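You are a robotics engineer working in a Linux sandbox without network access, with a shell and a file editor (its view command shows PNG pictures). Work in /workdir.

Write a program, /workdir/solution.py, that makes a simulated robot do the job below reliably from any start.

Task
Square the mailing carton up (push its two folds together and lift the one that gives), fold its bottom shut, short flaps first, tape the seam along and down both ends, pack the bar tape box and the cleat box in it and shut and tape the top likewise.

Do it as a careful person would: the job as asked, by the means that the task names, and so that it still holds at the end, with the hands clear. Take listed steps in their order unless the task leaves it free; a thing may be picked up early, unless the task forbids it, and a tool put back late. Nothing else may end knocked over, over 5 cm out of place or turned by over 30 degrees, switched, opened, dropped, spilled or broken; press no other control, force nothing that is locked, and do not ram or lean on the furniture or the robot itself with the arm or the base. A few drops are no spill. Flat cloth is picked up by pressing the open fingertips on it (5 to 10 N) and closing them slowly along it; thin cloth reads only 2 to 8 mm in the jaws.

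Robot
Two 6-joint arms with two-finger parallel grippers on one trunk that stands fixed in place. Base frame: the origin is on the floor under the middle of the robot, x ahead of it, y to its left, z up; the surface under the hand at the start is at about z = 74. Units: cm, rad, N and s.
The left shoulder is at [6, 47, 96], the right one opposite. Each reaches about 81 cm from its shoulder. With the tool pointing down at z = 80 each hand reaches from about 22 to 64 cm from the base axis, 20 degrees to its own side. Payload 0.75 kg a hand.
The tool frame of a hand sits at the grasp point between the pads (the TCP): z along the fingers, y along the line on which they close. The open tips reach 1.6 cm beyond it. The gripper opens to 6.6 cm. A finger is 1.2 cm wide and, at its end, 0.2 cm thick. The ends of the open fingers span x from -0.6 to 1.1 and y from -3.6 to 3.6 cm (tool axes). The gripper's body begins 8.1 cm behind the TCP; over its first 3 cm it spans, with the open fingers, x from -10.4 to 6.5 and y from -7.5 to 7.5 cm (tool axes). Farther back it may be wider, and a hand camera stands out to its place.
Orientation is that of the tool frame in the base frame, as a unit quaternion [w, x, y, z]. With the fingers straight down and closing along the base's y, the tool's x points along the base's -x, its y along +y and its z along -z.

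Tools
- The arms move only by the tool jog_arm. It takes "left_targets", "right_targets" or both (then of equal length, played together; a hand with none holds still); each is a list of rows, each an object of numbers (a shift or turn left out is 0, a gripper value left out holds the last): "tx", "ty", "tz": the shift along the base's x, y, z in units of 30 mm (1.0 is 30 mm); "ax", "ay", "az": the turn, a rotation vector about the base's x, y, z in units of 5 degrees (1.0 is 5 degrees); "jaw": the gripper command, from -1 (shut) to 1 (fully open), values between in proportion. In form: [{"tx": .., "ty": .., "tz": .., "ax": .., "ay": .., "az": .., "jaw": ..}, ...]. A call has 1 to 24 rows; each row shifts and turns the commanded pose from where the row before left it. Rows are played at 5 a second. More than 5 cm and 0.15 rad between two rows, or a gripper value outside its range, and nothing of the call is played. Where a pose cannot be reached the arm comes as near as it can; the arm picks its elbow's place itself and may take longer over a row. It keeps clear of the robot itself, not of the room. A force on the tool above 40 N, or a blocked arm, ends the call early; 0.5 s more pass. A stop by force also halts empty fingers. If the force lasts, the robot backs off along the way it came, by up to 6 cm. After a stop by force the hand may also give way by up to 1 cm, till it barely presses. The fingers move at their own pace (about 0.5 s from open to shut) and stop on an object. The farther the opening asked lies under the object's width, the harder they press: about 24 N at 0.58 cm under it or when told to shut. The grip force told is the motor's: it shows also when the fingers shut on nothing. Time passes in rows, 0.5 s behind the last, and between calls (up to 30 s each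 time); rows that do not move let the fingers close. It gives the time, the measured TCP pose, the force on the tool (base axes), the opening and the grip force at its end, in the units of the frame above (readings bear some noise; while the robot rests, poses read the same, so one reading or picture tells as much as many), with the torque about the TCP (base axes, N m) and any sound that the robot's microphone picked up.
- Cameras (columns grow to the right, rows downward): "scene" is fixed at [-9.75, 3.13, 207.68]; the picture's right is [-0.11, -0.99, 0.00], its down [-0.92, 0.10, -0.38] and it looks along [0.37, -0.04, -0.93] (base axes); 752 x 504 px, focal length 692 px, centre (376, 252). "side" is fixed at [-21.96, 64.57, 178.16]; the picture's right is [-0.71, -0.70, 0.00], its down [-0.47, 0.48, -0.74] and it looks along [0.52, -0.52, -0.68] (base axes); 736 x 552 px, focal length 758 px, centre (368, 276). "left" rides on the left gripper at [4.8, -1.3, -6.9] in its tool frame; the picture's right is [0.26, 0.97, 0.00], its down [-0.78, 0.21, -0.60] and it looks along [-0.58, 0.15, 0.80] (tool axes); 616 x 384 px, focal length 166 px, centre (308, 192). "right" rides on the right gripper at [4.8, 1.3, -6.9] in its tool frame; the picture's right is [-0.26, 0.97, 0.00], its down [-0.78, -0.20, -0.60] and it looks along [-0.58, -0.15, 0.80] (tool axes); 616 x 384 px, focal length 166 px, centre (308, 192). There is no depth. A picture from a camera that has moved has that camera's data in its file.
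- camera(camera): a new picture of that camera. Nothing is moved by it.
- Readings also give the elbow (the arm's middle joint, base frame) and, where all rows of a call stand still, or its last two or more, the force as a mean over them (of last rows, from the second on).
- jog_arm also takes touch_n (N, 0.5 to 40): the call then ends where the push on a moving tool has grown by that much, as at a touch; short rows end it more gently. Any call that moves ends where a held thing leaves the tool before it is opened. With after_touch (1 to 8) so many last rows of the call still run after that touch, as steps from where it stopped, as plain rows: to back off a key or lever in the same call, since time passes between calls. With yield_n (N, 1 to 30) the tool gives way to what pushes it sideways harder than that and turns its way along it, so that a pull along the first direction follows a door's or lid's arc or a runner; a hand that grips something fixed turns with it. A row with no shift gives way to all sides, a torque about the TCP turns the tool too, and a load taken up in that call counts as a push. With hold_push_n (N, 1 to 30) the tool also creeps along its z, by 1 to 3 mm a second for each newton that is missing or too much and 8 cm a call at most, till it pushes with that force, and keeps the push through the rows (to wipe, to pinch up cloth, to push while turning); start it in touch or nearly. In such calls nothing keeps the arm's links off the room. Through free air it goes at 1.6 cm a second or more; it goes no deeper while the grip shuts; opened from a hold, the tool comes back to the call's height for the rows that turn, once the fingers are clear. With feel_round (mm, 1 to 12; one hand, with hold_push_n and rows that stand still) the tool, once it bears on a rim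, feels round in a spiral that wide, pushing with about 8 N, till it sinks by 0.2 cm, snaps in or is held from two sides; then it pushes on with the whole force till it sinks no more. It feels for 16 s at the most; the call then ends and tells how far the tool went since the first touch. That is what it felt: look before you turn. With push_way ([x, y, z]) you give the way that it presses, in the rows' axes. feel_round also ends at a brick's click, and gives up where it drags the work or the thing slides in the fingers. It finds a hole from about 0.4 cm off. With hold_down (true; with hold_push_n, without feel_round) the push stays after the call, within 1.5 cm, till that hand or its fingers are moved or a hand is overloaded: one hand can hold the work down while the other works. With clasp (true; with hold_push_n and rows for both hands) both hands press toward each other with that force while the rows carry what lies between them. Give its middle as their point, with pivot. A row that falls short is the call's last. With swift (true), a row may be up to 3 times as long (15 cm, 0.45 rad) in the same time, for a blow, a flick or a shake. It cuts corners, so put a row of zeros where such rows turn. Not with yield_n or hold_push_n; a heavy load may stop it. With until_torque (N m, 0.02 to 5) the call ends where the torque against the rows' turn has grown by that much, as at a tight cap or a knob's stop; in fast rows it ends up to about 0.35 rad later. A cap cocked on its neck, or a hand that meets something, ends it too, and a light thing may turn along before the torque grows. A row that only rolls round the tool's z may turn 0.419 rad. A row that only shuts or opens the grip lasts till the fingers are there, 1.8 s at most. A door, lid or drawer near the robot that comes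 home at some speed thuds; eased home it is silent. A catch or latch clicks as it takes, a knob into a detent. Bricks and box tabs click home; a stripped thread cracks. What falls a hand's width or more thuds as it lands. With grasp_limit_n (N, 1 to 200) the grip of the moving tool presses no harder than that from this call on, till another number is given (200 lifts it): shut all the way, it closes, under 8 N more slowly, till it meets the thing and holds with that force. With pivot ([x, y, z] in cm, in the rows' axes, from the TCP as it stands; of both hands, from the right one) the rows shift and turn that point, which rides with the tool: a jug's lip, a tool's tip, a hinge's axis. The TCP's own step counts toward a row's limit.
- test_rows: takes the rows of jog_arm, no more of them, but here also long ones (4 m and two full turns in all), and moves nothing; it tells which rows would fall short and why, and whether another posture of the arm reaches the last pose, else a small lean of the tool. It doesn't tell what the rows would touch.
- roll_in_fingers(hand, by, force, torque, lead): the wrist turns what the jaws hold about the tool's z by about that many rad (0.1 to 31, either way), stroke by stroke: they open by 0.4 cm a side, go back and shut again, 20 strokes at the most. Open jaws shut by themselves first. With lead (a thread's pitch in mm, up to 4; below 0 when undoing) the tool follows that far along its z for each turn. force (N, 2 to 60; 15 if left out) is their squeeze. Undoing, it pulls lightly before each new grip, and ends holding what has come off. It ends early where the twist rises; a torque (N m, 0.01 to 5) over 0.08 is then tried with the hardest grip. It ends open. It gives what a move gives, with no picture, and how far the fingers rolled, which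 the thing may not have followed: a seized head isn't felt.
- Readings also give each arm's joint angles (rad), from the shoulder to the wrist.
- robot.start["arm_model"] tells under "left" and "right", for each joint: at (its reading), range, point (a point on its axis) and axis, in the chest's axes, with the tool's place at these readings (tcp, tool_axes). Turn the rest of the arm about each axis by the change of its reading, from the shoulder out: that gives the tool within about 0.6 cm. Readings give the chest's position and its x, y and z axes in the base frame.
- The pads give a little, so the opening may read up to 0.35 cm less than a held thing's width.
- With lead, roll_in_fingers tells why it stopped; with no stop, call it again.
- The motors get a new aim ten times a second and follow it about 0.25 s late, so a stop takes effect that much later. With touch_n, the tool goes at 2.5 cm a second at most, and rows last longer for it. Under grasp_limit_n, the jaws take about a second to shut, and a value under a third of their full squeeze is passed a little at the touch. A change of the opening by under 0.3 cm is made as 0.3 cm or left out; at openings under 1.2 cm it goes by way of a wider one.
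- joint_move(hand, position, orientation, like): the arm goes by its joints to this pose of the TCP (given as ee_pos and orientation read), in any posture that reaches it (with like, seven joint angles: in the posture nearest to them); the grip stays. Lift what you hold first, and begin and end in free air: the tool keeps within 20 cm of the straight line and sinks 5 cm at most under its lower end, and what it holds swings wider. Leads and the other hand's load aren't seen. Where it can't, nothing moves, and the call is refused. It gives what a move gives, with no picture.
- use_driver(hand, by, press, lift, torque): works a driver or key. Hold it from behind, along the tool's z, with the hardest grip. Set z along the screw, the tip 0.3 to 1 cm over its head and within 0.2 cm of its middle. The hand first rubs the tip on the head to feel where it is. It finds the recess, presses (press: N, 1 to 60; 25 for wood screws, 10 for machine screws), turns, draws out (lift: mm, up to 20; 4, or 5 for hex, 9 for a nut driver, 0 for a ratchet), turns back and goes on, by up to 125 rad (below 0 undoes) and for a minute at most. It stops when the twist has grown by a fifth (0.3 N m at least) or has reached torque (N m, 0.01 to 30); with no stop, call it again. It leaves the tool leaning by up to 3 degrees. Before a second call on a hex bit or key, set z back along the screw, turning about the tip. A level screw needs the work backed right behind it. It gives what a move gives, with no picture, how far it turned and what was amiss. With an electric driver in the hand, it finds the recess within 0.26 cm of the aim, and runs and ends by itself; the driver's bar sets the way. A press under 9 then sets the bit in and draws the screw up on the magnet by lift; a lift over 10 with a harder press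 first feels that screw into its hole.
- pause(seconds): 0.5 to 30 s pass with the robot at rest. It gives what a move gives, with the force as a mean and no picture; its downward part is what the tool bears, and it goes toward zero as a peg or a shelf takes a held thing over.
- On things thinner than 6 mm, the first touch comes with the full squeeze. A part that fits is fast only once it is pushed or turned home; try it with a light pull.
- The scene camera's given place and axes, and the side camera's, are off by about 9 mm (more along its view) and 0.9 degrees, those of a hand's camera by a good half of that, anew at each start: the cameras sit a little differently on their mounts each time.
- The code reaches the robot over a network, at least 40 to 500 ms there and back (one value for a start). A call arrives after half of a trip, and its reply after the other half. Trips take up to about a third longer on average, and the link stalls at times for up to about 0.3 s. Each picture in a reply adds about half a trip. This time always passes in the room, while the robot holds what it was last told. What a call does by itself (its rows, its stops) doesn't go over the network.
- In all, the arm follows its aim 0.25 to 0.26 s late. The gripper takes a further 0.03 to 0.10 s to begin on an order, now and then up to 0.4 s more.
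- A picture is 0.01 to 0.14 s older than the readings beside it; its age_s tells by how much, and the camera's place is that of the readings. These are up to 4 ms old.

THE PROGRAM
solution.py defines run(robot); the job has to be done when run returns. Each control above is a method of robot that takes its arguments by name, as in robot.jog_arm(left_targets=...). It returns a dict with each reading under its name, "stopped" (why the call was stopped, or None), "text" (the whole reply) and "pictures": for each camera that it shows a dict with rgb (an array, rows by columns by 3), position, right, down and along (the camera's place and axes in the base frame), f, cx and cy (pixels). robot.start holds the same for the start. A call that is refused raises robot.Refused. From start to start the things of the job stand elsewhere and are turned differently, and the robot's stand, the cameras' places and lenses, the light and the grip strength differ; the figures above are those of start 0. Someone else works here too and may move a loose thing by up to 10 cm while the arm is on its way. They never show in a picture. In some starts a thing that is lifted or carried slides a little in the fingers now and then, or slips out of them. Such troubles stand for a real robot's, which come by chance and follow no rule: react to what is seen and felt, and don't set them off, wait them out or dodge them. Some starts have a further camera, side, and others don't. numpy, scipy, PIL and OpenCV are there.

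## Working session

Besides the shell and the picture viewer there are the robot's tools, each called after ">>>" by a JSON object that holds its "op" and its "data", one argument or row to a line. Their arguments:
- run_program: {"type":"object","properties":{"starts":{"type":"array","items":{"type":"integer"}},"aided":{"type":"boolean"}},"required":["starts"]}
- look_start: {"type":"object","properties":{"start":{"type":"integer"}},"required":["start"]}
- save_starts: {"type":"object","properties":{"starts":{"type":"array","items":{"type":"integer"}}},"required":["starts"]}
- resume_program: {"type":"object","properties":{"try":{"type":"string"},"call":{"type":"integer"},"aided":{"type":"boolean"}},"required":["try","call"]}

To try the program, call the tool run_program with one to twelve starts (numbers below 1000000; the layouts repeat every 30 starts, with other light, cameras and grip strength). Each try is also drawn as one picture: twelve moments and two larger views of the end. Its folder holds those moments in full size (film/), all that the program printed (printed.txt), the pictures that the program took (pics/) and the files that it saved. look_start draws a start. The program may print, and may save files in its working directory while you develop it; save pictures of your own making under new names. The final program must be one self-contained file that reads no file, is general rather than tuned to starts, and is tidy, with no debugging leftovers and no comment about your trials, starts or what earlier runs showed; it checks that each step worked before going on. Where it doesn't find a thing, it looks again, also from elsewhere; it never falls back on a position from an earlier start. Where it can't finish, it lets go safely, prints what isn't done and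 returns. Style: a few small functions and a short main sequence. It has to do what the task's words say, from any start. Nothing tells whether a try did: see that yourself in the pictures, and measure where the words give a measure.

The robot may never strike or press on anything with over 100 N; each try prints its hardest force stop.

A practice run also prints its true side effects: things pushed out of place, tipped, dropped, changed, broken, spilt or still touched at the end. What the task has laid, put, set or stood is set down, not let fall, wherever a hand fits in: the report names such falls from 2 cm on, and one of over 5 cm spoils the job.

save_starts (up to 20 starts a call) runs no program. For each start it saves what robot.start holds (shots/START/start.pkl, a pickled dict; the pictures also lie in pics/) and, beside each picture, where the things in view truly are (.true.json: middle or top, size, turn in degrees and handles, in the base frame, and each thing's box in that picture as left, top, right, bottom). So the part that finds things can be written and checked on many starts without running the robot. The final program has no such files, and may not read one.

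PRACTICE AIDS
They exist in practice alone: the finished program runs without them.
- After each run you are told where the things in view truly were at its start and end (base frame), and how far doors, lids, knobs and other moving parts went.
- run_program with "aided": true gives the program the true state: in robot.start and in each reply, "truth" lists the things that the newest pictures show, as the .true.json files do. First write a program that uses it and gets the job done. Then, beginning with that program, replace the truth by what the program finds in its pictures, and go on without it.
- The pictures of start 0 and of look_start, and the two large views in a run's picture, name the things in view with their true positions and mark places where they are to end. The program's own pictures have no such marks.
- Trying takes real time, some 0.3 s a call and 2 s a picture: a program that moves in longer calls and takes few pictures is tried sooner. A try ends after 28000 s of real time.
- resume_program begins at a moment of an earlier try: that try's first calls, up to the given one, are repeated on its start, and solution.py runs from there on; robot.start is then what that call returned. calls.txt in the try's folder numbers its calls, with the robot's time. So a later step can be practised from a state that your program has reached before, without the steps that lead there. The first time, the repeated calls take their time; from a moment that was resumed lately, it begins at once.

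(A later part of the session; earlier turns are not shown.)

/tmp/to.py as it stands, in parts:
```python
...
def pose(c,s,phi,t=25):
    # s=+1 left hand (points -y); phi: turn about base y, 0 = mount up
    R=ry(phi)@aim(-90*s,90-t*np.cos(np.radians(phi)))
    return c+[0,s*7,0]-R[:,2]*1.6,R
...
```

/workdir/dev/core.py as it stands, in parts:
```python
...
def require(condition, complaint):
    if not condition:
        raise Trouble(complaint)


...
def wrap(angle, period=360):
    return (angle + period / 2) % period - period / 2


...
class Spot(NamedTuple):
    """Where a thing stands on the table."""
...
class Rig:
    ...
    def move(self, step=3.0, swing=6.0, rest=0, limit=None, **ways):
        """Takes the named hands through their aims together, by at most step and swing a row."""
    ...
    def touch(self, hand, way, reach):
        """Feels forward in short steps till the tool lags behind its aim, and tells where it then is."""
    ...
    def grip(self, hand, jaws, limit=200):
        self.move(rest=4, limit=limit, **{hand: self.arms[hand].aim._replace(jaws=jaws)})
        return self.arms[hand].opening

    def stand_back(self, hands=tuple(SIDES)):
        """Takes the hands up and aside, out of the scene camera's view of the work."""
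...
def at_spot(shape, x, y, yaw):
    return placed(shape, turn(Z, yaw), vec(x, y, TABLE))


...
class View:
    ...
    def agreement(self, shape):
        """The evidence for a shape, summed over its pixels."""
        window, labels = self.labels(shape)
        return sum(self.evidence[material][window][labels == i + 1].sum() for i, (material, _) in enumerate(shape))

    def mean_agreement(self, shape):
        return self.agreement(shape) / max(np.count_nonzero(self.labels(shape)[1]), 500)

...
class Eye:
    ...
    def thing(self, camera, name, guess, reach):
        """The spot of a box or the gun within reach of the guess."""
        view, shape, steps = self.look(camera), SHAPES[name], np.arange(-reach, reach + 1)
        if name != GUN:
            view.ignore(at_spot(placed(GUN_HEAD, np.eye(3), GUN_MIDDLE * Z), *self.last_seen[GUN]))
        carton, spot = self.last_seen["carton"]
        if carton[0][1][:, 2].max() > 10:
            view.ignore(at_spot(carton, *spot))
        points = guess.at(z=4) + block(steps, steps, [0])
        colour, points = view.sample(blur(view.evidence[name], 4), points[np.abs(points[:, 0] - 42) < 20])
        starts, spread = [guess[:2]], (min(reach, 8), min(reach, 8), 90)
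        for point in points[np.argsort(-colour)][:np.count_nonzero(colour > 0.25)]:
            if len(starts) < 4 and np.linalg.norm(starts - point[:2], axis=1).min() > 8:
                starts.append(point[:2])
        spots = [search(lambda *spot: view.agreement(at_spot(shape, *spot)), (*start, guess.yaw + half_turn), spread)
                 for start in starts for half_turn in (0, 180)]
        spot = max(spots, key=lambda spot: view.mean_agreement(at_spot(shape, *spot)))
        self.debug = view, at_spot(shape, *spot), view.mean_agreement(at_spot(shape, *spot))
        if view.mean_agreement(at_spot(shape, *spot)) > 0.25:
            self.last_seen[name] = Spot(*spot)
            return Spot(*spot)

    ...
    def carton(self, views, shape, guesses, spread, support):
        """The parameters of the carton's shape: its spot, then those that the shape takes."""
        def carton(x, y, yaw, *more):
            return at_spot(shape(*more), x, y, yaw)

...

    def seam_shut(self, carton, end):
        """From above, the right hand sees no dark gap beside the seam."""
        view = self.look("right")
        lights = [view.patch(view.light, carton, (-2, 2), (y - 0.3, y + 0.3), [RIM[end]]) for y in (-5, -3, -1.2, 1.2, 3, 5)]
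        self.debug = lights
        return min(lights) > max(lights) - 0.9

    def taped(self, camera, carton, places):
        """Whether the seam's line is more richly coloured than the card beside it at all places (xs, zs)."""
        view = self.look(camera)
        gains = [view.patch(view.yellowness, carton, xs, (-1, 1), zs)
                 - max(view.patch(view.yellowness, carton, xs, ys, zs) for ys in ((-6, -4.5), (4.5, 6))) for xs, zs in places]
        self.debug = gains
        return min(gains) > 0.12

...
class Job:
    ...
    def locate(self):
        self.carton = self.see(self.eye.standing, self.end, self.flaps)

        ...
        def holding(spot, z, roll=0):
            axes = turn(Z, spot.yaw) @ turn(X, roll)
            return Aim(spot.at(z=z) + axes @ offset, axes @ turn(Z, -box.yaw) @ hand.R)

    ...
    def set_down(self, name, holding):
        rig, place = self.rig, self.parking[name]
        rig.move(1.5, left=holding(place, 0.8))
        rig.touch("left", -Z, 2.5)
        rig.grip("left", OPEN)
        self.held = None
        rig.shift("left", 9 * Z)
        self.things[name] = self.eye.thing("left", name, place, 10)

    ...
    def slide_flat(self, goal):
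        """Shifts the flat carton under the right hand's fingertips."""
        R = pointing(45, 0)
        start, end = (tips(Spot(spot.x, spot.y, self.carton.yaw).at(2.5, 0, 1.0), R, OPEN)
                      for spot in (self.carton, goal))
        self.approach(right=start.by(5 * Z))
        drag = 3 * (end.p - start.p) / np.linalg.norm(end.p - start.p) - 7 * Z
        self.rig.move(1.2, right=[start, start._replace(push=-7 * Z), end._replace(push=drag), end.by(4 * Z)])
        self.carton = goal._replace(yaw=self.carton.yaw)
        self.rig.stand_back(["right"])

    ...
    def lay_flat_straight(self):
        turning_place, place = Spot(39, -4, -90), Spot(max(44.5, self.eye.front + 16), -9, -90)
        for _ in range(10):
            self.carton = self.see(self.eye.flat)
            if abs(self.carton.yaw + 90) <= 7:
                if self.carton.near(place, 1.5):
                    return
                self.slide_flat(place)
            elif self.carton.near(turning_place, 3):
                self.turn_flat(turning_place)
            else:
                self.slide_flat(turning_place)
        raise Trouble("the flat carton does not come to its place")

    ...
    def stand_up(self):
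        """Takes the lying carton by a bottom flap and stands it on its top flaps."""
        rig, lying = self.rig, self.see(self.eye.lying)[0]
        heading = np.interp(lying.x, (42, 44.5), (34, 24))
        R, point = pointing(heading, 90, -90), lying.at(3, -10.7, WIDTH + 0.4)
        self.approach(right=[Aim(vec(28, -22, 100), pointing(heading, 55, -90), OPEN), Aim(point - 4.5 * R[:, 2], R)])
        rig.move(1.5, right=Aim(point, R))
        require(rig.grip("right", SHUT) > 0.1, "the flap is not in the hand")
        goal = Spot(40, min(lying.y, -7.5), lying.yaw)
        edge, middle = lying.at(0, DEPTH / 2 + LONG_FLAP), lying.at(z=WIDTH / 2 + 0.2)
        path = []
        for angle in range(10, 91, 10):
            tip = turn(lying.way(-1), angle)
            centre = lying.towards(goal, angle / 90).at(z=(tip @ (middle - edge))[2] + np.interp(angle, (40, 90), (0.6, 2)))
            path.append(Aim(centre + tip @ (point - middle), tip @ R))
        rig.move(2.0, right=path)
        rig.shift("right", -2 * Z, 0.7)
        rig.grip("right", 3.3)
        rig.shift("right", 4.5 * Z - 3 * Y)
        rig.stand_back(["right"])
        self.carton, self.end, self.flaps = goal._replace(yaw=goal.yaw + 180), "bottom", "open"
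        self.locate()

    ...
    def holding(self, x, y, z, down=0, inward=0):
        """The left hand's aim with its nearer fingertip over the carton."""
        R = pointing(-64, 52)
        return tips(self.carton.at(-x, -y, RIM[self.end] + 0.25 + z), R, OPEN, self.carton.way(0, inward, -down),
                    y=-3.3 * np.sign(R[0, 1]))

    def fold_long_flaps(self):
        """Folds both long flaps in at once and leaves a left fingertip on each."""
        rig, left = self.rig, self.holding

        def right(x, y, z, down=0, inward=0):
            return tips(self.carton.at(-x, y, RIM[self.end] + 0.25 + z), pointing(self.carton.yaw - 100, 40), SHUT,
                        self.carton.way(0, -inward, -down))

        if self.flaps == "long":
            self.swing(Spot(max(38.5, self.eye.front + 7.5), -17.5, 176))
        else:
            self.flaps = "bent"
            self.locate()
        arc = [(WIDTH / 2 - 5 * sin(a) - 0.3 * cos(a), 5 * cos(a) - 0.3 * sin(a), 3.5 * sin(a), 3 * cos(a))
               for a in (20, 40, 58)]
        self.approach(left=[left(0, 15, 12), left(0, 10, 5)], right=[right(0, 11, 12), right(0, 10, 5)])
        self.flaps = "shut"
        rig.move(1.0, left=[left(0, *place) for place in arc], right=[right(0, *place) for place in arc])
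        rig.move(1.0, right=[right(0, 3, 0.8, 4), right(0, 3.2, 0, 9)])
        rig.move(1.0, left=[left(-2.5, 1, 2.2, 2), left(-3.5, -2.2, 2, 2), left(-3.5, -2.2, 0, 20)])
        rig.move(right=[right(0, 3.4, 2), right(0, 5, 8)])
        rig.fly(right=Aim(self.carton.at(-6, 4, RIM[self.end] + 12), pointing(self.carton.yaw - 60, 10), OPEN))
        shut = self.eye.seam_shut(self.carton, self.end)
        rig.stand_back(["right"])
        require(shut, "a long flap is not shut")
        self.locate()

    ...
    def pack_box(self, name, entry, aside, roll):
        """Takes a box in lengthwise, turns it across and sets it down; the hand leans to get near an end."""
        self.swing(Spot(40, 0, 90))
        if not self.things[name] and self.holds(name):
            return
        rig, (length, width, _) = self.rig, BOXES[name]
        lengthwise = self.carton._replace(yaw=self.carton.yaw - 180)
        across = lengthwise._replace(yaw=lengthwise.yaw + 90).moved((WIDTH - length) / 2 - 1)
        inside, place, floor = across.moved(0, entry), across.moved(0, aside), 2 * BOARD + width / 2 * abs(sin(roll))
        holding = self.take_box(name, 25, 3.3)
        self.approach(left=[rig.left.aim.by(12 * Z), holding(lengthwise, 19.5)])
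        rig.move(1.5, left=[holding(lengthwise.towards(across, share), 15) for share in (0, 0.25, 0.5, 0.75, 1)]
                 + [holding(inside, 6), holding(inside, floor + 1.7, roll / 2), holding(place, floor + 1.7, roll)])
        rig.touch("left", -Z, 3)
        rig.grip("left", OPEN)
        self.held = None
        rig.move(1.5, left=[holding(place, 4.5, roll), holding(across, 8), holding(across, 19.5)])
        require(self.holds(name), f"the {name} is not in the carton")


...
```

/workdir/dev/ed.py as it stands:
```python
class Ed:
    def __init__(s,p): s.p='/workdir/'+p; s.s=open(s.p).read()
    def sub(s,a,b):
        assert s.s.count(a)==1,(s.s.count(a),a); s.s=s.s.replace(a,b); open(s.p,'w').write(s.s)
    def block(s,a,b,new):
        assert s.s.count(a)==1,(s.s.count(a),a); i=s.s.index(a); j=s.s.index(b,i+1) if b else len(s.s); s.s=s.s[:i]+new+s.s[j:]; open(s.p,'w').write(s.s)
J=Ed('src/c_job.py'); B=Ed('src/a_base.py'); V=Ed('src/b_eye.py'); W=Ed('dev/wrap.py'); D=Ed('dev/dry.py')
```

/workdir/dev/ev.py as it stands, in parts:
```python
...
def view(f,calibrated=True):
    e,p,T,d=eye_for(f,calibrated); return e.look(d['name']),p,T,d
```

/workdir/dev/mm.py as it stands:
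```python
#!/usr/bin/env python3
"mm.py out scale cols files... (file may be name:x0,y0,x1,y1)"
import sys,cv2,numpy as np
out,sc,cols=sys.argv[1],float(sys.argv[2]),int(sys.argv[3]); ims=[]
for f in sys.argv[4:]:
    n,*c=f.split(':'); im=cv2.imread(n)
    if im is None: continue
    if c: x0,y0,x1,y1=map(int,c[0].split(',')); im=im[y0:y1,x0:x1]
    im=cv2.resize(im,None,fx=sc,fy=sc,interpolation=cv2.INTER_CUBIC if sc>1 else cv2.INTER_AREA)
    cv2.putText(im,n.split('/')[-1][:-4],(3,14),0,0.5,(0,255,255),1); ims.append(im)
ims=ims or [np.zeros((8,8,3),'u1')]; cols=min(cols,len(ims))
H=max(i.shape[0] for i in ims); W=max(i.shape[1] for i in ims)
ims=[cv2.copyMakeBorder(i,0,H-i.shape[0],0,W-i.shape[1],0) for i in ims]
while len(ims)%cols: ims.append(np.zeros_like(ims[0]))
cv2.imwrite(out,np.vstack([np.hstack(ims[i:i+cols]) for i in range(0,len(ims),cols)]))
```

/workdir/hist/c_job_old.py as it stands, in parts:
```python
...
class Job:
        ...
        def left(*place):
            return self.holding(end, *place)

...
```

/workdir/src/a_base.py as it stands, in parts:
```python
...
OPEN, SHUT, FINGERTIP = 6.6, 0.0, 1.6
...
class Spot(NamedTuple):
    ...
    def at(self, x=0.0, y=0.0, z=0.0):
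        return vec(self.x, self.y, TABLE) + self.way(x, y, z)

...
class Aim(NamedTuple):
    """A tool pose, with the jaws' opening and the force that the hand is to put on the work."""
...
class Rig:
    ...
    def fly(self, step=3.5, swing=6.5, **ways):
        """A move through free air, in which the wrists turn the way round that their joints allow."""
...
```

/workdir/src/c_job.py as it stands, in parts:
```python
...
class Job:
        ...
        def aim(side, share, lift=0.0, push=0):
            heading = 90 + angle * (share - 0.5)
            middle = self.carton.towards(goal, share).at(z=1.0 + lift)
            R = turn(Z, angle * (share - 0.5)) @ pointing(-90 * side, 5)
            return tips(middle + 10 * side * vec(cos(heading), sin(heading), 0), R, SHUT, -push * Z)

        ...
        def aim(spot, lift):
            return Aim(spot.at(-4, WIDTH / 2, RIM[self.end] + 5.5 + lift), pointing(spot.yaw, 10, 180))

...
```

```bash
cd /workdir && PYTHONPATH=dev python3 - <<'E'
from ed import *
V.sub("        spot = max(spots, key=lambda spot: view.mean_agreement(at_spot(shape, *spot)))\n","""        x, y, yaw = max(spots, key=lambda spot: view.agreement(at_spot(shape, *spot)))
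        spot = Spot(x, y, wrap(yaw))
""")
V.sub("""            self.last_seen[name] = Spot(*spot)
            return Spot(*spot)""","""            self.last_seen[name] = spot
            return spot""")
E
python3 dev/rp.py '107*/031' '107_start13/2[01]*thing' '107_start21/20*thing'| cut -c1-110; awk -F'[# ]' '$2>=36 && $2<=70' runs/107_start21/moves.txt | cut -c1-130;  awk -F'[# ]' '$2>=125 && $2<=138' runs/107_start13/moves.txt | cut -c1-220; grep seam runs/10[5-7]*/log.txt
```

```text
107/031_thing_right r tap q0.59 (53.0,-57.0,11.3) e(0.6,0.2,0.3) 2.8s
107/208_thing_right r tap q0.43 (51.1,-57.3,11.5) e(-1.3,-0.1,0.5) 2.0s
107/212_thing_right r tap q0.96 (53.4,-56.9,12.0) e(1.0,0.3,1.0) 2.3s
107/215_thing_right r tap q0.96 (53.4,-56.9,11.9) e(1.0,0.3,0.9) 2.3s
107/031_thing_right r tap q0.50 (33.5,-48.6,7.7) e(0.3,0.2,-0.3) 2.8s
107/200_thing_right r tap q0.47 (32.6,-48.5,8.6) e(-0.6,0.3,0.6) 2.3s
107/204_thing_right r tap q0.96 (33.7,-48.5,8.8) e(0.5,0.3,0.8) 2.3s
107/208_thing_right r tap q0.98 (35.3,-50.3,52.1) e(2.1,-1.5,44.1) 1.2s
#37 reach_for:817 L [30.8 18.4 82.3] d[-0.   0.1  0.1] F[ 1. -1.  3.] T[0.1  0.03 0.05] w6.6
#39 take_box:871 L [30.7 18.4 77.3] d[-0.1  0.   0.1] F[ 2. -0.  3.] T[ 0.08  0.11 -0.03] w6.6
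#40 take_box:872 L [30.6 18.4 77.2] d[-0.1  0.  -0. ] F[2. 0. 4.] T[0.02 0.2  0.06] w4.68
#41 take_box:876 L [30.6 18.4 84.8] d[-0.2 -0.  -0.4] F[ 0.  0. -6.] T[-0.09 -0.07 -0.09] w4.68
#42 clear_table:893 L [35.3 27.9 84.2] d[-0.2 -0.2 -0. ] F[ 5. -4. -4.] T[-0.01 -0.08  0.01] w4.68
#43 set_down:881 L [35.5 28.1 78.2] d[-0.   0.1  0.2] F[ 0. -1.  3.] T[0.06 0.05 0.03] w4.68
#44 set_down:882 L [35.5 28.1 77.8] d[0.  0.1 0.2] F[ 1. -1.  3.] T[ 0.11  0.09 -0.06] w4.68
#45 set_down:882 L [35.5 28.1 77.5] d[-0. -0. -0.] F[ 2. -2.  2.] T[0.12 0.08 0.01] w4.68
#46 set_down:882 L [35.4 28.1 77.3] d[-0.1  0.   0.1] F[-3.  1.  8.] T[ 0.13  0.22 -0.02] w4.68
#47 set_down:882 L [35.4 28.1 77.2] d[-0.1  0.   0.3] F[-3.  1. 15.] T[0.23 0.2  0.  ] w4.71
#48 set_down:882 L [35.5 28.1 77. ] d[-0.  -0.   0.4] F[-3.  1. 15.] T[0.18 0.24 0.04] w4.73
#49 set_down:882 L [35.5 28.1 76.6] d[-0.  -0.   0.3] F[-4.  0. 15.] T[0.19 0.27 0.02] w4.71
#50 set_down:882 L [35.5 28.1 76.4] d[-0.  -0.   0.4] F[-3.  0. 15.] T[0.17 0.29 0.01] w4.73
#51 set_down:882 L [35.5 28.1 76.1] d[ 0.  -0.1  0.4] F[-6.  2. 15.] T[0.17 0.23 0.05] w4.73
#52 set_down:882 L [35.5 28.1 75.7] d[ 0.  -0.1  0.3] F[-4.  2. 15.] T[0.14 0.19 0.01] w4.73
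#55 park:868 L [35.6 28.1 84.1] d[ 0.1  0.  -0.1] F[1. 0. 1.] T[ 0.06  0.07 -0.07] w4.68
#56 set_down:881 L [35.3 28.  78. ] d[-0.2 -0.1  0. ] F[ 1. -1.  2.] T[0.09 0.04 0.01] w4.68
#57 set_down:882 L [35.3 28.  77.6] d[-0.2 -0.1 -0. ] F[ 1. -1.  2.] T[0.08 0.09 0.02] w4.68
#58 set_down:882 L [35.3 28.  77.2] d[ 0.  -0.  -0.1] F[0. 0. 2.] T[0.05 0.06 0.  ] w4.68
#59 set_down:882 L [35.3 27.9 77. ] d[ 0. -0. -0.] F[ 1. -1.  2.] T[0.08 0.09 0.04] w4.68
#60 set_down:882 L [35.3 27.9 76.6] d[ 0.  -0.  -0.1] F[0. 0. 2.] T[0.1  0.06 0.05] w4.68
#61 set_down:882 L [35.3 28.  76.4] d[ 0. -0.  0.] F[0. 1. 5.] T[0.02 0.05 0.  ] w4.68
#62 set_down:882 L [35.3 27.9 76.2] d[ 0.  -0.   0.1] F[ 0. -1.  8.] T[0.14 0.28 0.07] w4.71
#63 set_down:882 L [35.4 28.  76.2] d[ 0.  -0.   0.4] F[-2.  2. 14.] T[0.22 0.22 0.07] w4.68
#64 set_down:882 L [35.4 27.9 75.9] d[ 0.1 -0.1  0.4] F[-2.  2. 16.] T[0.18 0.26 0.02] w4.73
#65 set_down:882 L [35.4 27.9 75.7] d[ 0.1 -0.1  0.5] F[-6.  3. 17.] T[0.17 0.21 0.11] w4.73
#66 set_down:883 L [35.3 27.9 75.7] d[ 0.  -0.1  0.5] F[-0. -0.  1.] T[0.05 0.07 0.02] w6.58
#67 set_down:885 L [35.4 27.9 84. ] d[ 0.1 -0.1 -0.2] F[-0.  0. -4.] T[-0.07 -0.06 -0.05] w6.58
#69 recover:770 L [35.4 27.9 84.2] d[ 0.1 -0.1 -0. ] F[ 0.  1. -5.] T[-0.11 -0.1  -0.04] w6.58
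#70 recover:771 L [35.4 27.9 89. ] d[ 0.1 -0.1 -0.2] F[ 1.  1. -6.] T[-0.13 -0.07 -0.01] w6.58
#125 push_folds:988 L [48.9 10.5 77.1] d[-0.6  0.4 -1. ] F[-8.  5.  4.] T[ 0.08  0.06 -0.05] w6.6 R [ 46.  -34.3  85.3] d[-0.3 -0.1 -0.6] F[-7. -0.  1.] T[-0.07  0.03 -0.06] w6.6
#127 push_folds:989 L [48.9 10.4 76.6] d[ 0.  -0.1 -0. ] F[-8.  4.  5.] T[ 0.08  0.13 -0.04] w6.6
#128 push_folds:989 L [48.9 10.4 76.3] d[ 0. -0. -0.] F[-8.  4.  4.] T[-0.01  0.13 -0.05] w6.6
#129 push_folds:989 L [49.  10.5 76.2] d[0.1 0.  0.1] F[-5.  2.  3.] T[-0.04  0.12  0.  ] w6.6
#130 push_folds:989 L [49.  10.5 75.8] d[0.1 0.1 0.1] F[-7.  4.  4.] T[ 0.04  0.1  -0.06] w6.6
#131 push_folds:989 L [49.  10.5 75.8] d[0.1 0.  0.3] F[-9.  6.  6.] T[ 0.06  0.04 -0.03] w6.58
#132 push_folds:989 L [49.1 10.4 75.7] d[0.2 0.  0.6] F[-10.   7.   9.] T[ 0.1  -0.09  0.09] w6.55
#133 push_folds:990 L [49.4 10.3 75.9] d[-0.   0.3 -0.6] F[-1.  1. -6.] T[-0.1   0.04 -0.07] w6.6
#134 push_folds:991 L [49.3  3.6 76.4] d[-0.1 -0.3  0.6] F[-10.   8.   4.] T[-0.09 -0.14  0.06] w6.6
#135 push_folds:992 R [ 46.4 -31.4  76.9] d[-0.2 -0.1 -0. ] F[-7. -3.  2.] T[0.05 0.05 0.1 ] w6.6
#136 push_folds:994 L [50.2  4.8 75.7] d[0. 0. 0.] F[-3.  3. -2.] T[-0.09  0.03 -0.11] w6.6 R [ 47.9 -22.5  86.7] d[0. 0. 0.] F[ 6.  2. -1.] T[ 0.02 -0.11  0.01] w6.6
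runs/105_start20/log.txt:   185 seam_shut True -0.90,-0.70,-0.40,-0.26,-0.23,-0.18
runs/106_start20/log.txt:   185 seam_shut True -0.89,-0.71,-0.42,-0.28,-0.23,-0.19
runs/106_start20/log.txt:   393 seam_shut True -0.84,-0.74,-0.38,-0.27,-0.22,-0.18
runs/107_start13/log.txt:   204 seam_shut True -0.84,-0.64,-0.45,-0.40,-0.29,-0.24
runs/107_start13/log.txt:   234 seam_shut True -0.84,-0.64,-0.38,-0.35,-0.24,-0.24
runs/107_start13/log.txt:   253 seam_shut True -0.79,-0.67,-0.39,-0.37,-0.25,-0.24
runs/107_start21/log.txt:   196 seam_shut True -1.09,-0.81,-0.44,-0.28,-0.24,-0.20
runs/107_start21/log.txt:   231 seam_shut True -1.07,-0.74,-0.41,-0.25,-0.24,-0.21
runs/107_start21/log.txt:   263 seam_shut True -1.08,-0.84,-0.44,-0.25,-0.24,-0.19
```

```bash
cd /workdir && python3 dev/mm.py m.png 0.8 3 runs/107_start21/*trouble_scene.png:0,0,616,384 2>/dev/null; python3 dev/mm.py m.png 0.8 3 runs/107_start21/053_trouble_scene.png runs/107_start13/137_trouble_scene.png runs/107_start13/126_unmoved_scene.png $(ls runs/107_start21/*seam*.png | head -1) $(ls runs/107_start13/*seam*.png | head -1) $(ls runs/106_start20/*seam*.png | head -1)
```

```text
(no output)
```

View /workdir/m.png

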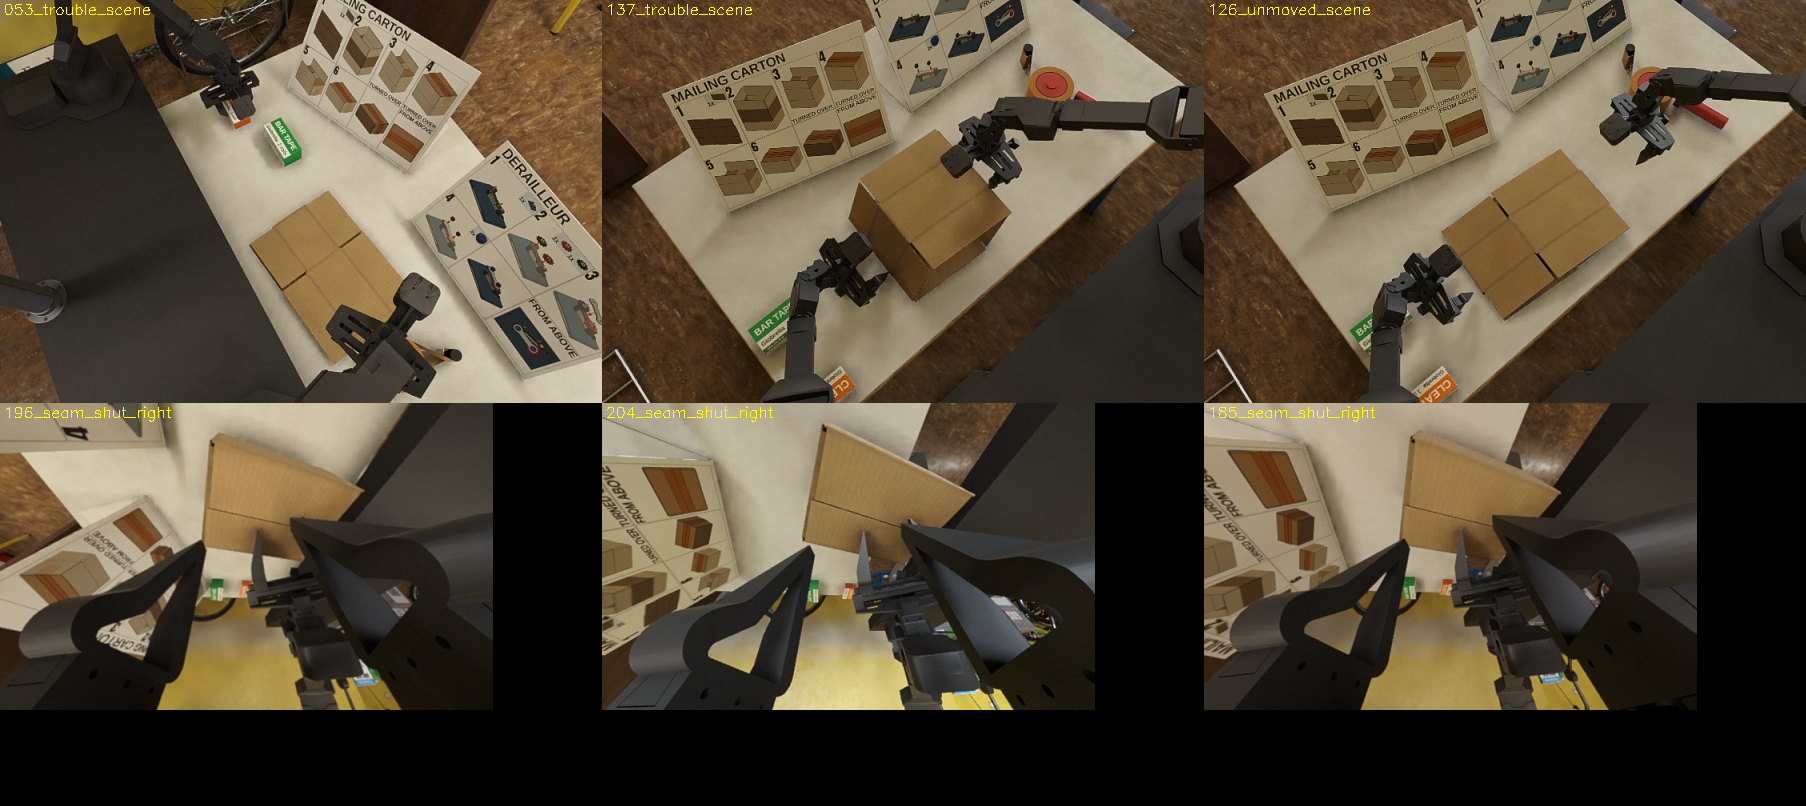

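```bash
cd /workdir && PYTHONPATH=dev python3 - <<'E'
from ed import *
J.sub("""        rig.move(1.5, left=holding(place, 0.8))
        rig.touch("left", -Z, 2.5)
""","""        rig.move(1.5, left=holding(place, 2))
        rig.move(0.5, left=holding(place, -0.3))
""")
J.sub("""        rig.touch("left", -Z, 3)
        rig.grip("left", OPEN)""","""        rig.move(0.5, left=holding(place, floor - 0.2, roll))
        rig.grip("left", OPEN)""")
J.sub("drag = 3 * (end.p","drag = 1.5 * (end.p")
J.sub("max(44.5, self.eye.front + 16)","max(44.5, self.eye.front + 15.5)")
J.block("        rig.fly(right=Aim(self.carton.at(-6, 4","        self.locate()",'''        require(rig.left.pose.p[2] - rig.left.aim.p[2] < 1.3, "the long flaps do not go down")
        rig.stand_back(["right"])
''')
V.block("    def seam_shut(","    def taped(","")
W.s=W.s.replace(" seam_shut",""); open(W.p,'w').write(W.s)
E
grep -h "fold_long" runs/107*/moves.txt runs/106*/moves.txt | grep " L " | grep -v " R " | cut -c1-120; dev/prep from=107_start13:tape1 tries=3
```

```text
#201 fold_long_flaps:1110 L [ 37.6 -17.   92.9] d[ 0.3 -0.3  0.6] F[-7. 15. 26.] T[-0.12  0.36 -0.11] w6.6
#231 fold_long_flaps:1110 L [ 37.6 -16.   93. ] d[ 0.4 -0.2  0.6] F[-4.  8. 26.] T[ 0.    0.25 -0.07] w6.6
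#250 fold_long_flaps:1110 L [ 37.5 -15.8  92.9] d[ 0.4 -0.4  0.6] F[-2.  2. 28.] T[-0.04  0.2  -0.06] w6.6
#193 fold_long_flaps:1110 L [ 38.2 -16.9  92.7] d[ 0.2 -0.3  0.4] F[-8. 14. 27.] T[0.1  0.02 0.07] w6.58
#228 fold_long_flaps:1110 L [ 38.5 -16.3  92.8] d[ 0.3 -0.2  0.4] F[-6. 15. 26.] T[0.   0.06 0.01] w6.58
#260 fold_long_flaps:1110 L [ 38.5 -17.5  92.7] d[ 0.1 -0.3  0.4] F[-5. 11. 26.] T[0.14 0.   0.05] w6.58
#182 fold_long_flaps:1106 L [ 37.6 -17.2  92.9] d[ 0.2 -0.5  0.5] F[-7. 15. 27.] T[-0.24  0.1  -0.07] w6.6
#390 fold_long_flaps:1106 L [ 37.3 -17.2  85.9] d[ 0.3 -0.4  0.3] F[-6. 10. 29.] T[0.03 0.01 0.04] w6.6
resume 107_start13 call 185
```

```bash
cd /workdir && dev/prep tries=3
```

```text
(no output)
```

>>> {"op": "run_program", "data": {
  "starts": [13,51],
  "aided": true
}}

```text
start 13: the program ran to its end; ended at 1023 s after 435 calls; force stops 0; side effects: none; picture: runs/108_start13/film.png
truly, at the start (base frame, cm): mailing carton middle [51.6, -18.6, 74.2], turned -109.0 degrees; bar tape box middle [57.0, 7.0, 76.5], turned -90.0 degrees; mailing carton inside top [47.3, -17.2, 81.3], turned -109.0 degrees; cleat box middle [42.8, 5.5, 75.5], turned 169.0 degrees; mailing carton back bottom flap middle [38.9, -29.1, 75.1], turned to 0.0 degrees (shut 90.0, open 0.0); mailing carton back wall middle [47.1, -31.9, 75.1], turned to 178.0 degrees (shut 90.0, open 0.0); mailing carton front bottom flap middle [43.4, -15.9, 74.2], turned to 0.0 degrees (shut 90.0, open 0.0); mailing carton left bottom flap middle [44.7, -13.2, 74.8], turned to 0.0 degrees (shut 90.0, open 0.0); mailing carton left wall middle [52.5, -15.8, 74.8], turned to 2.0 degrees (shut 90.0, open 0.0); mailing carton back top flap middle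 [55.3, -34.7, 75.1], turned to 0.0 degrees (shut 90.0, open 0.0); mailing carton front top flap middle [59.7, -21.4, 74.2], turned to 0.0 degrees (shut 90.0, open 0.0); mailing carton left top flap middle [60.3, -18.4, 74.8], turned to 0.0 degrees (shut 90.0, open 0.0); red tape gun middle [52.4, -57.2, 76.9], turned 11.0 degrees
truly, at the end (base frame, cm): mailing carton middle [38.0, -25.6, 79.2], turned 170.0 degrees; bar tape box middle [38.3, -17.6, 77.0], turned 81.0 degrees; mailing carton inside top [39.2, -18.6, 74.8], turned 170.0 degrees; cleat box middle [43.5, -17.0, 76.2], turned -99.0 degrees; mailing carton front top flap middle [38.6, -22.1, 84.3], turned to 90.3 degrees (shut 90.0, open 0.0); mailing carton right top flap middle [32.4, -17.3, 83.8], turned to 92.0 degrees (shut 90.0, open 0.0); mailing carton left top flap middle [45.4, -19.8, 83.9], turned to 90.7 degrees (shut 90.0, open 0.0); mailing carton back top flap middle [39.2, -14.9, 84.3], turned to 90.4 degrees (shut 90.0, open 0.0); mailing carton right wall middle [28.9, -16.8, 79.2], turned to 87.6 degrees (shut 90.0, open 0.0); mailing carton front bottom flap middle [38.6, -22.1, 74.2], turned to 90.0 degrees (shut 90.0, open 0.0); mailing carton right bottom flap middle [32.4, -17.3, 74.5], turned to 89.7 degrees (shut 90.0, open 0.0); mailing carton left wall middle [48.9, -20.2, 79.2], turned to 87.6 degrees (shut 90.0, open 0.0); mailing carton left bottom flap middle [45.4, -19.8, 74.5], turned to 89.7 degrees (shut 90.0, open 0.0); mailing carton back wall middle [39.8, -11.4, 79.2], turned to 92.4 degrees (shut 90.0, open 0.0); mailing carton back bottom flap middle [39.2, -14.9, 74.2], turned to 90.0 degrees (shut 90.0, open 0.0); red tape gun middle [52.4, -57.2, 76.9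], turned 10.0 degrees
truly, parts that move: mailing carton back bottom flap turns from 90 (shut) to 0 (open) degrees: 0 at the start, -3.3 to 90.4 on the way, 90 at the end; mailing carton back wall turns from 90 (shut) to 0 (open) degrees: 178 at the start, 45 to 178 on the way, 92.4 at the end; mailing carton front bottom flap turns from 90 (shut) to 0 (open) degrees: 0 at the start, -1.8 to 90.6 on the way, 90 at the end; mailing carton left bottom flap turns from 90 (shut) to 0 (open) degrees: 0 at the start, 0 to 155.2 on the way, 89.7 at the end; mailing carton left wall turns from 90 (shut) to 0 (open) degrees: 2 at the start, 2 to 135 on the way, 87.6 at the end; mailing carton back top flap turns from 90 (shut) to 0 (open) degrees: 0 at the start, -2 to 90.4 on the way, 90.4 at the end; mailing carton front top flap turns from 90 (shut) to 0 (open) degrees: 0 at the start, -7 to 90.6 on the way, 90.3 at the end; mailing carton left top flap turns from 90 (shut) to 0 (open) degrees: 0 at the start, 0 to 149.8 on the way, 90.7 at the end

start 51: the program ran to its end; ended at 1020 s after 445 calls; force stops 0; side effects: none; picture: runs/108_start51/film.png
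truly, at the start (base frame, cm): mailing carton middle [34.7, -16.0, 74.2], turned -84.0 degrees; bar tape box middle [42.0, 12.0, 76.5], turned -90.0 degrees; mailing carton inside top [30.3, -16.4, 81.3], turned -84.0 degrees; cleat box middle [31.3, 18.2, 75.5], turned -67.0 degrees; red tape gun middle [33.2, -48.8, 76.9], turned 8.0 degrees; mailing carton back wall middle [36.3, -29.9, 75.1], turned to 178.0 degrees (shut 90.0, open 0.0); mailing carton back top flap middle [44.9, -28.9, 75.1], turned to 0.0 degrees (shut 90.0, open 0.0); mailing carton back bottom flap middle [27.7, -30.8, 75.1], turned to 0.0 degrees (shut 90.0, open 0.0); derailleur leaflet middle [68.9, -43.0, 87.3], turned -90.0 degrees; mailing carton left wall middle [34.4, -13.0, 74.8], turned to 2.0 degrees (shut 90.0, open 0.0); mailing carton left bottom flap middle [26.2, -13.9, 74.8], turned to 0.0 degrees (shut 90.0, open 0.0); mailing carton left top flap middle [42.6, -12.1, 74.8], turned to 0.0 degrees (shut 90.0, open 0.0); mailing carton front bottom flap middle [26.2, -16.9, 74.2], turned to 0.0 degrees (shut 90.0, open 0.0); mailing carton front top flap middle [43.3, -15.0, 74.2], turned to 0.0 degrees (shut 90.0, open 0.0)
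truly, at the end (base frame, cm): mailing carton middle [38.1, -25.1, 79.2], turned 175.0 degrees; bar tape box middle [37.8, -17.5, 77.0], turned 85.0 degrees; mailing carton inside top [38.7, -18.0, 74.8], turned 175.0 degrees; cleat box middle [42.9, -16.7, 76.2], turned 85.0 degrees; mailing carton front top flap middle [38.4, -21.6, 84.3], turned to 90.3 degrees (shut 90.0, open 0.0); red tape gun middle [34.2, -48.8, 76.9], turned 7.0 degrees; mailing carton right top flap middle [31.8, -17.3, 83.9], turned to 91.0 degrees (shut 90.0, open 0.0); mailing carton left top flap middle [45.0, -18.7, 83.9], turned to 90.4 degrees (shut 90.0, open 0.0); mailing carton back top flap middle [38.4, -14.3, 84.3], turned to 90.4 degrees (shut 90.0, open 0.0); mailing carton right wall middle [28.3, -17.1, 79.2], turned to 87.5 degrees (shut 90.0, open 0.0); mailing carton front bottom flap middle [38.4, -21.6, 74.2], turned to 90.0 degrees (shut 90.0, open 0.0); mailing carton right bottom flap middle [31.8, -17.3, 74.5], turned to 89.7 degrees (shut 90.0, open 0.0); mailing carton left wall middle [48.6, -18.8, 79.2], turned to 87.5 degrees (shut 90.0, open 0.0); mailing carton left bottom flap middle [45.0, -18.7, 74.5], turned to 89.7 degrees (shut 90.0, open 0.0); mailing carton back wall middle [38.7, -10.8, 79.2], turned to 92.5 degrees (shut 90.0, open 0.0); mailing carton back bottom flap middle [38.4, -14.3, 74.2], turned to 90.0 degrees (shut 90.0, open 0.0)
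truly, parts that move: mailing carton back wall turns from 90 (shut) to 0 (open) degrees: 178 at the start, 45 to 178 on the way, 92.5 at the end; mailing carton back top flap turns from 90 (shut) to 0 (open) degrees: 0 at the start, -2.1 to 90.4 on the way, 90.4 at the end; mailing carton back bottom flap turns from 90 (shut) to 0 (open) degrees: 0 at the start, -3.9 to 90.4 on the way, 90 at the end; mailing carton left wall turns from 90 (shut) to 0 (open) degrees: 2 at the start, 2 to 135 on the way, 87.5 at the end; mailing carton left bottom flap turns from 90 (shut) to 0 (open) degrees: 0 at the start, 0 to 154.6 on the way, 89.7 at the end; mailing carton left top flap turns from 90 (shut) to 0 (open) degrees: 0 at the start, 0 to 149.7 on the way, 90.4 at the end; mailing carton front bottom flap turns from 90 (shut) to 0 (open) degrees: 0 at the start, -2 to 90.5 on the way, 90 at the end; mailing carton front top flap turns from 90 (shut) to 0 (open) degrees: 0 at the start, -6.9 to 90.4 on the way, 90.3 at the end
```

```bash
cd /workdir && dev/sum 108
```

```text
##### 108_start13
survey@0: | 2 flat q0.89 (48.8,-24.0,-108.4) e(-0.5,1.2,0.6) | cal 0.76,0.75,0.84,0.67,0.72,0.84,0.89,0.87,0.73,0.70,0.70
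clear@34: | STOP 41 stopped in row 4 (left hand): the held thing left the tool; the commanded pose is now the measured o | TROUBLE 41 [('clear_table', 886), ('take_box', 870), ('shift', 308), ('move', 270)] | clear: stopped in row 4 (left hand): the held thing left the tool; the commanded pose is now the measured one
square@79: | 80 ly q1.39 (52.0,-18.4,-108.6) a-2/2 fl(49.7,-25.0,-108.5) fl(39.2,-5.4,-119.1) fl(39.2,-4.1,-91.1) fl(46.3,-8.9,-88.5) | 132 ly q1.51 (47.3,-2.3,-91.2) a8/13 | 149 ly q1.50 (48.8,-4.8,-90.3) a90/89
stand@149: | 150 ly q1.52 (48.8,-4.8,-90.5) a90/89 w86 1,1,0,0
short1@161: w86 1,1,0,0 | STOP 166 stopped in row 4 (left hand): the held thing left the tool; the commanded pose is now the measured o w90 91,92,-1,-0 cov-0.29,-0.33
tape1@172: w90 91,92,-1,-0 w87 91,92,-2,-0 w88 96,92,91,90 | 194 thing r tap q0.97 (53.5,-56.9,11.8) e(1.1,0.3,0.8) | 196 thing r tap q0.96 (53.5,-57.0,11.9) e(1.1,0.2,0.9) b30 b30 b31 | 256 thing r tap q0.97 (53.6,-56.8,11.8) e(1.2,0.3,0.8) w88 91,92,90,90 tp0.46 tp0.67 tp0.54
gun1@269:
over@270: w88 91,92,90,90 w88 ?,91,90,? cov-1.16,-0.67
cleat@282: w88 0,-0,1,0 w88 0,-0,-1,?
bar@310: w88 0,-0,-1,?
short2@328: w88 0,-0,-1,? | STOP 333 stopped in row 4 (left hand): the held thing left the tool; the commanded pose is now the measured o w88 88,91,-1,? cov-0.24,-0.30
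tape2@339: w88 88,91,-1,? w88 88,91,-1,0 w88 95,92,90,90 | 361 thing r tap q0.97 (53.6,-56.8,11.7) e(1.2,0.3,0.7) | 363 thing r tap q0.97 (53.6,-56.8,11.7) e(1.2,0.3,0.7) b30 | 374 under_gun q0.41 (38.8,-18.7,171.2) e(-0.1,-0.2,1.2) w88 95,92,90,90 b29 b30 | 421 thing r tap q0.97 (53.5,-57.0,11.3) e(1.1,0.2,1.3) w88 91,92,90,90 tp0.48 tp0.62 tp0.52
gun2@434: | end 435 real 1366
##### 108_start51
survey@0: fl(34.8,-22.4,-84.0) | cal 0.85,0.85,0.90,0.84,0.91,0.79,0.93,0.92,0.85,0.75,0.83
clear@34:
square@61: | 62 ly q0.94 (34.8,-15.9,-83.6) a-1/2 fl(35.6,-22.9,-83.9) fl(44.7,-8.8,-83.9) | 105 ly q1.32 (45.3,-1.8,-87.5) a10/13 | 123 ly q1.24 (46.2,-3.7,-88.1) a85/88
stand@123: | 124 ly q1.30 (46.2,-3.8,-88.0) a85/88 w86 1,1,0,-1
short1@135: w86 1,1,0,-1 | STOP 140 stopped in row 4 (right hand): the held thing left the tool; the commanded pose is now the measured w88 91,92,-1,-2 cov-0.27,-0.29
tape1@146: w88 91,92,-1,-2 w87 90,92,-2,-1 w88 95,92,90,90 b24 b26 b26 w88 91,92,90,90 tp0.46 tp0.37 tp0.44
gun1@239:
over@240: w88 91,92,90,90 w88 ?,91,90,? cov-0.85,-0.69 | TROUBLE 252 [('turn_over', 1266), ('require', 42)] | over: the carton has not turned over w88 ?,91,90,? w88 90,90,90,90 cov-0.18,-0.20 | TROUBLE 272 [('turn_over', 1266), ('require', 42)] | over: the carton has not turned over w88 90,90,90,90 w88 ?,90,90,? cov-0.87,-0.69
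cleat@292: w88 0,-0,1,0 w88 -0,0,-0,?
bar@320: w88 -0,0,-0,?
short2@338: w88 -0,0,-0,? | STOP 343 stopped in row 4 (left hand): the held thing left the tool; the commanded pose is now the measured o w88 88,91,-0,? cov-0.26,-0.29
tape2@349: w88 88,91,-0,? w88 88,91,-1,-0 w88 92,91,90,90 b28 b27 b28 w88 90,91,90,90 tp0.50 tp0.39 tp0.33
gun2@444: | end 445 real 1349
```

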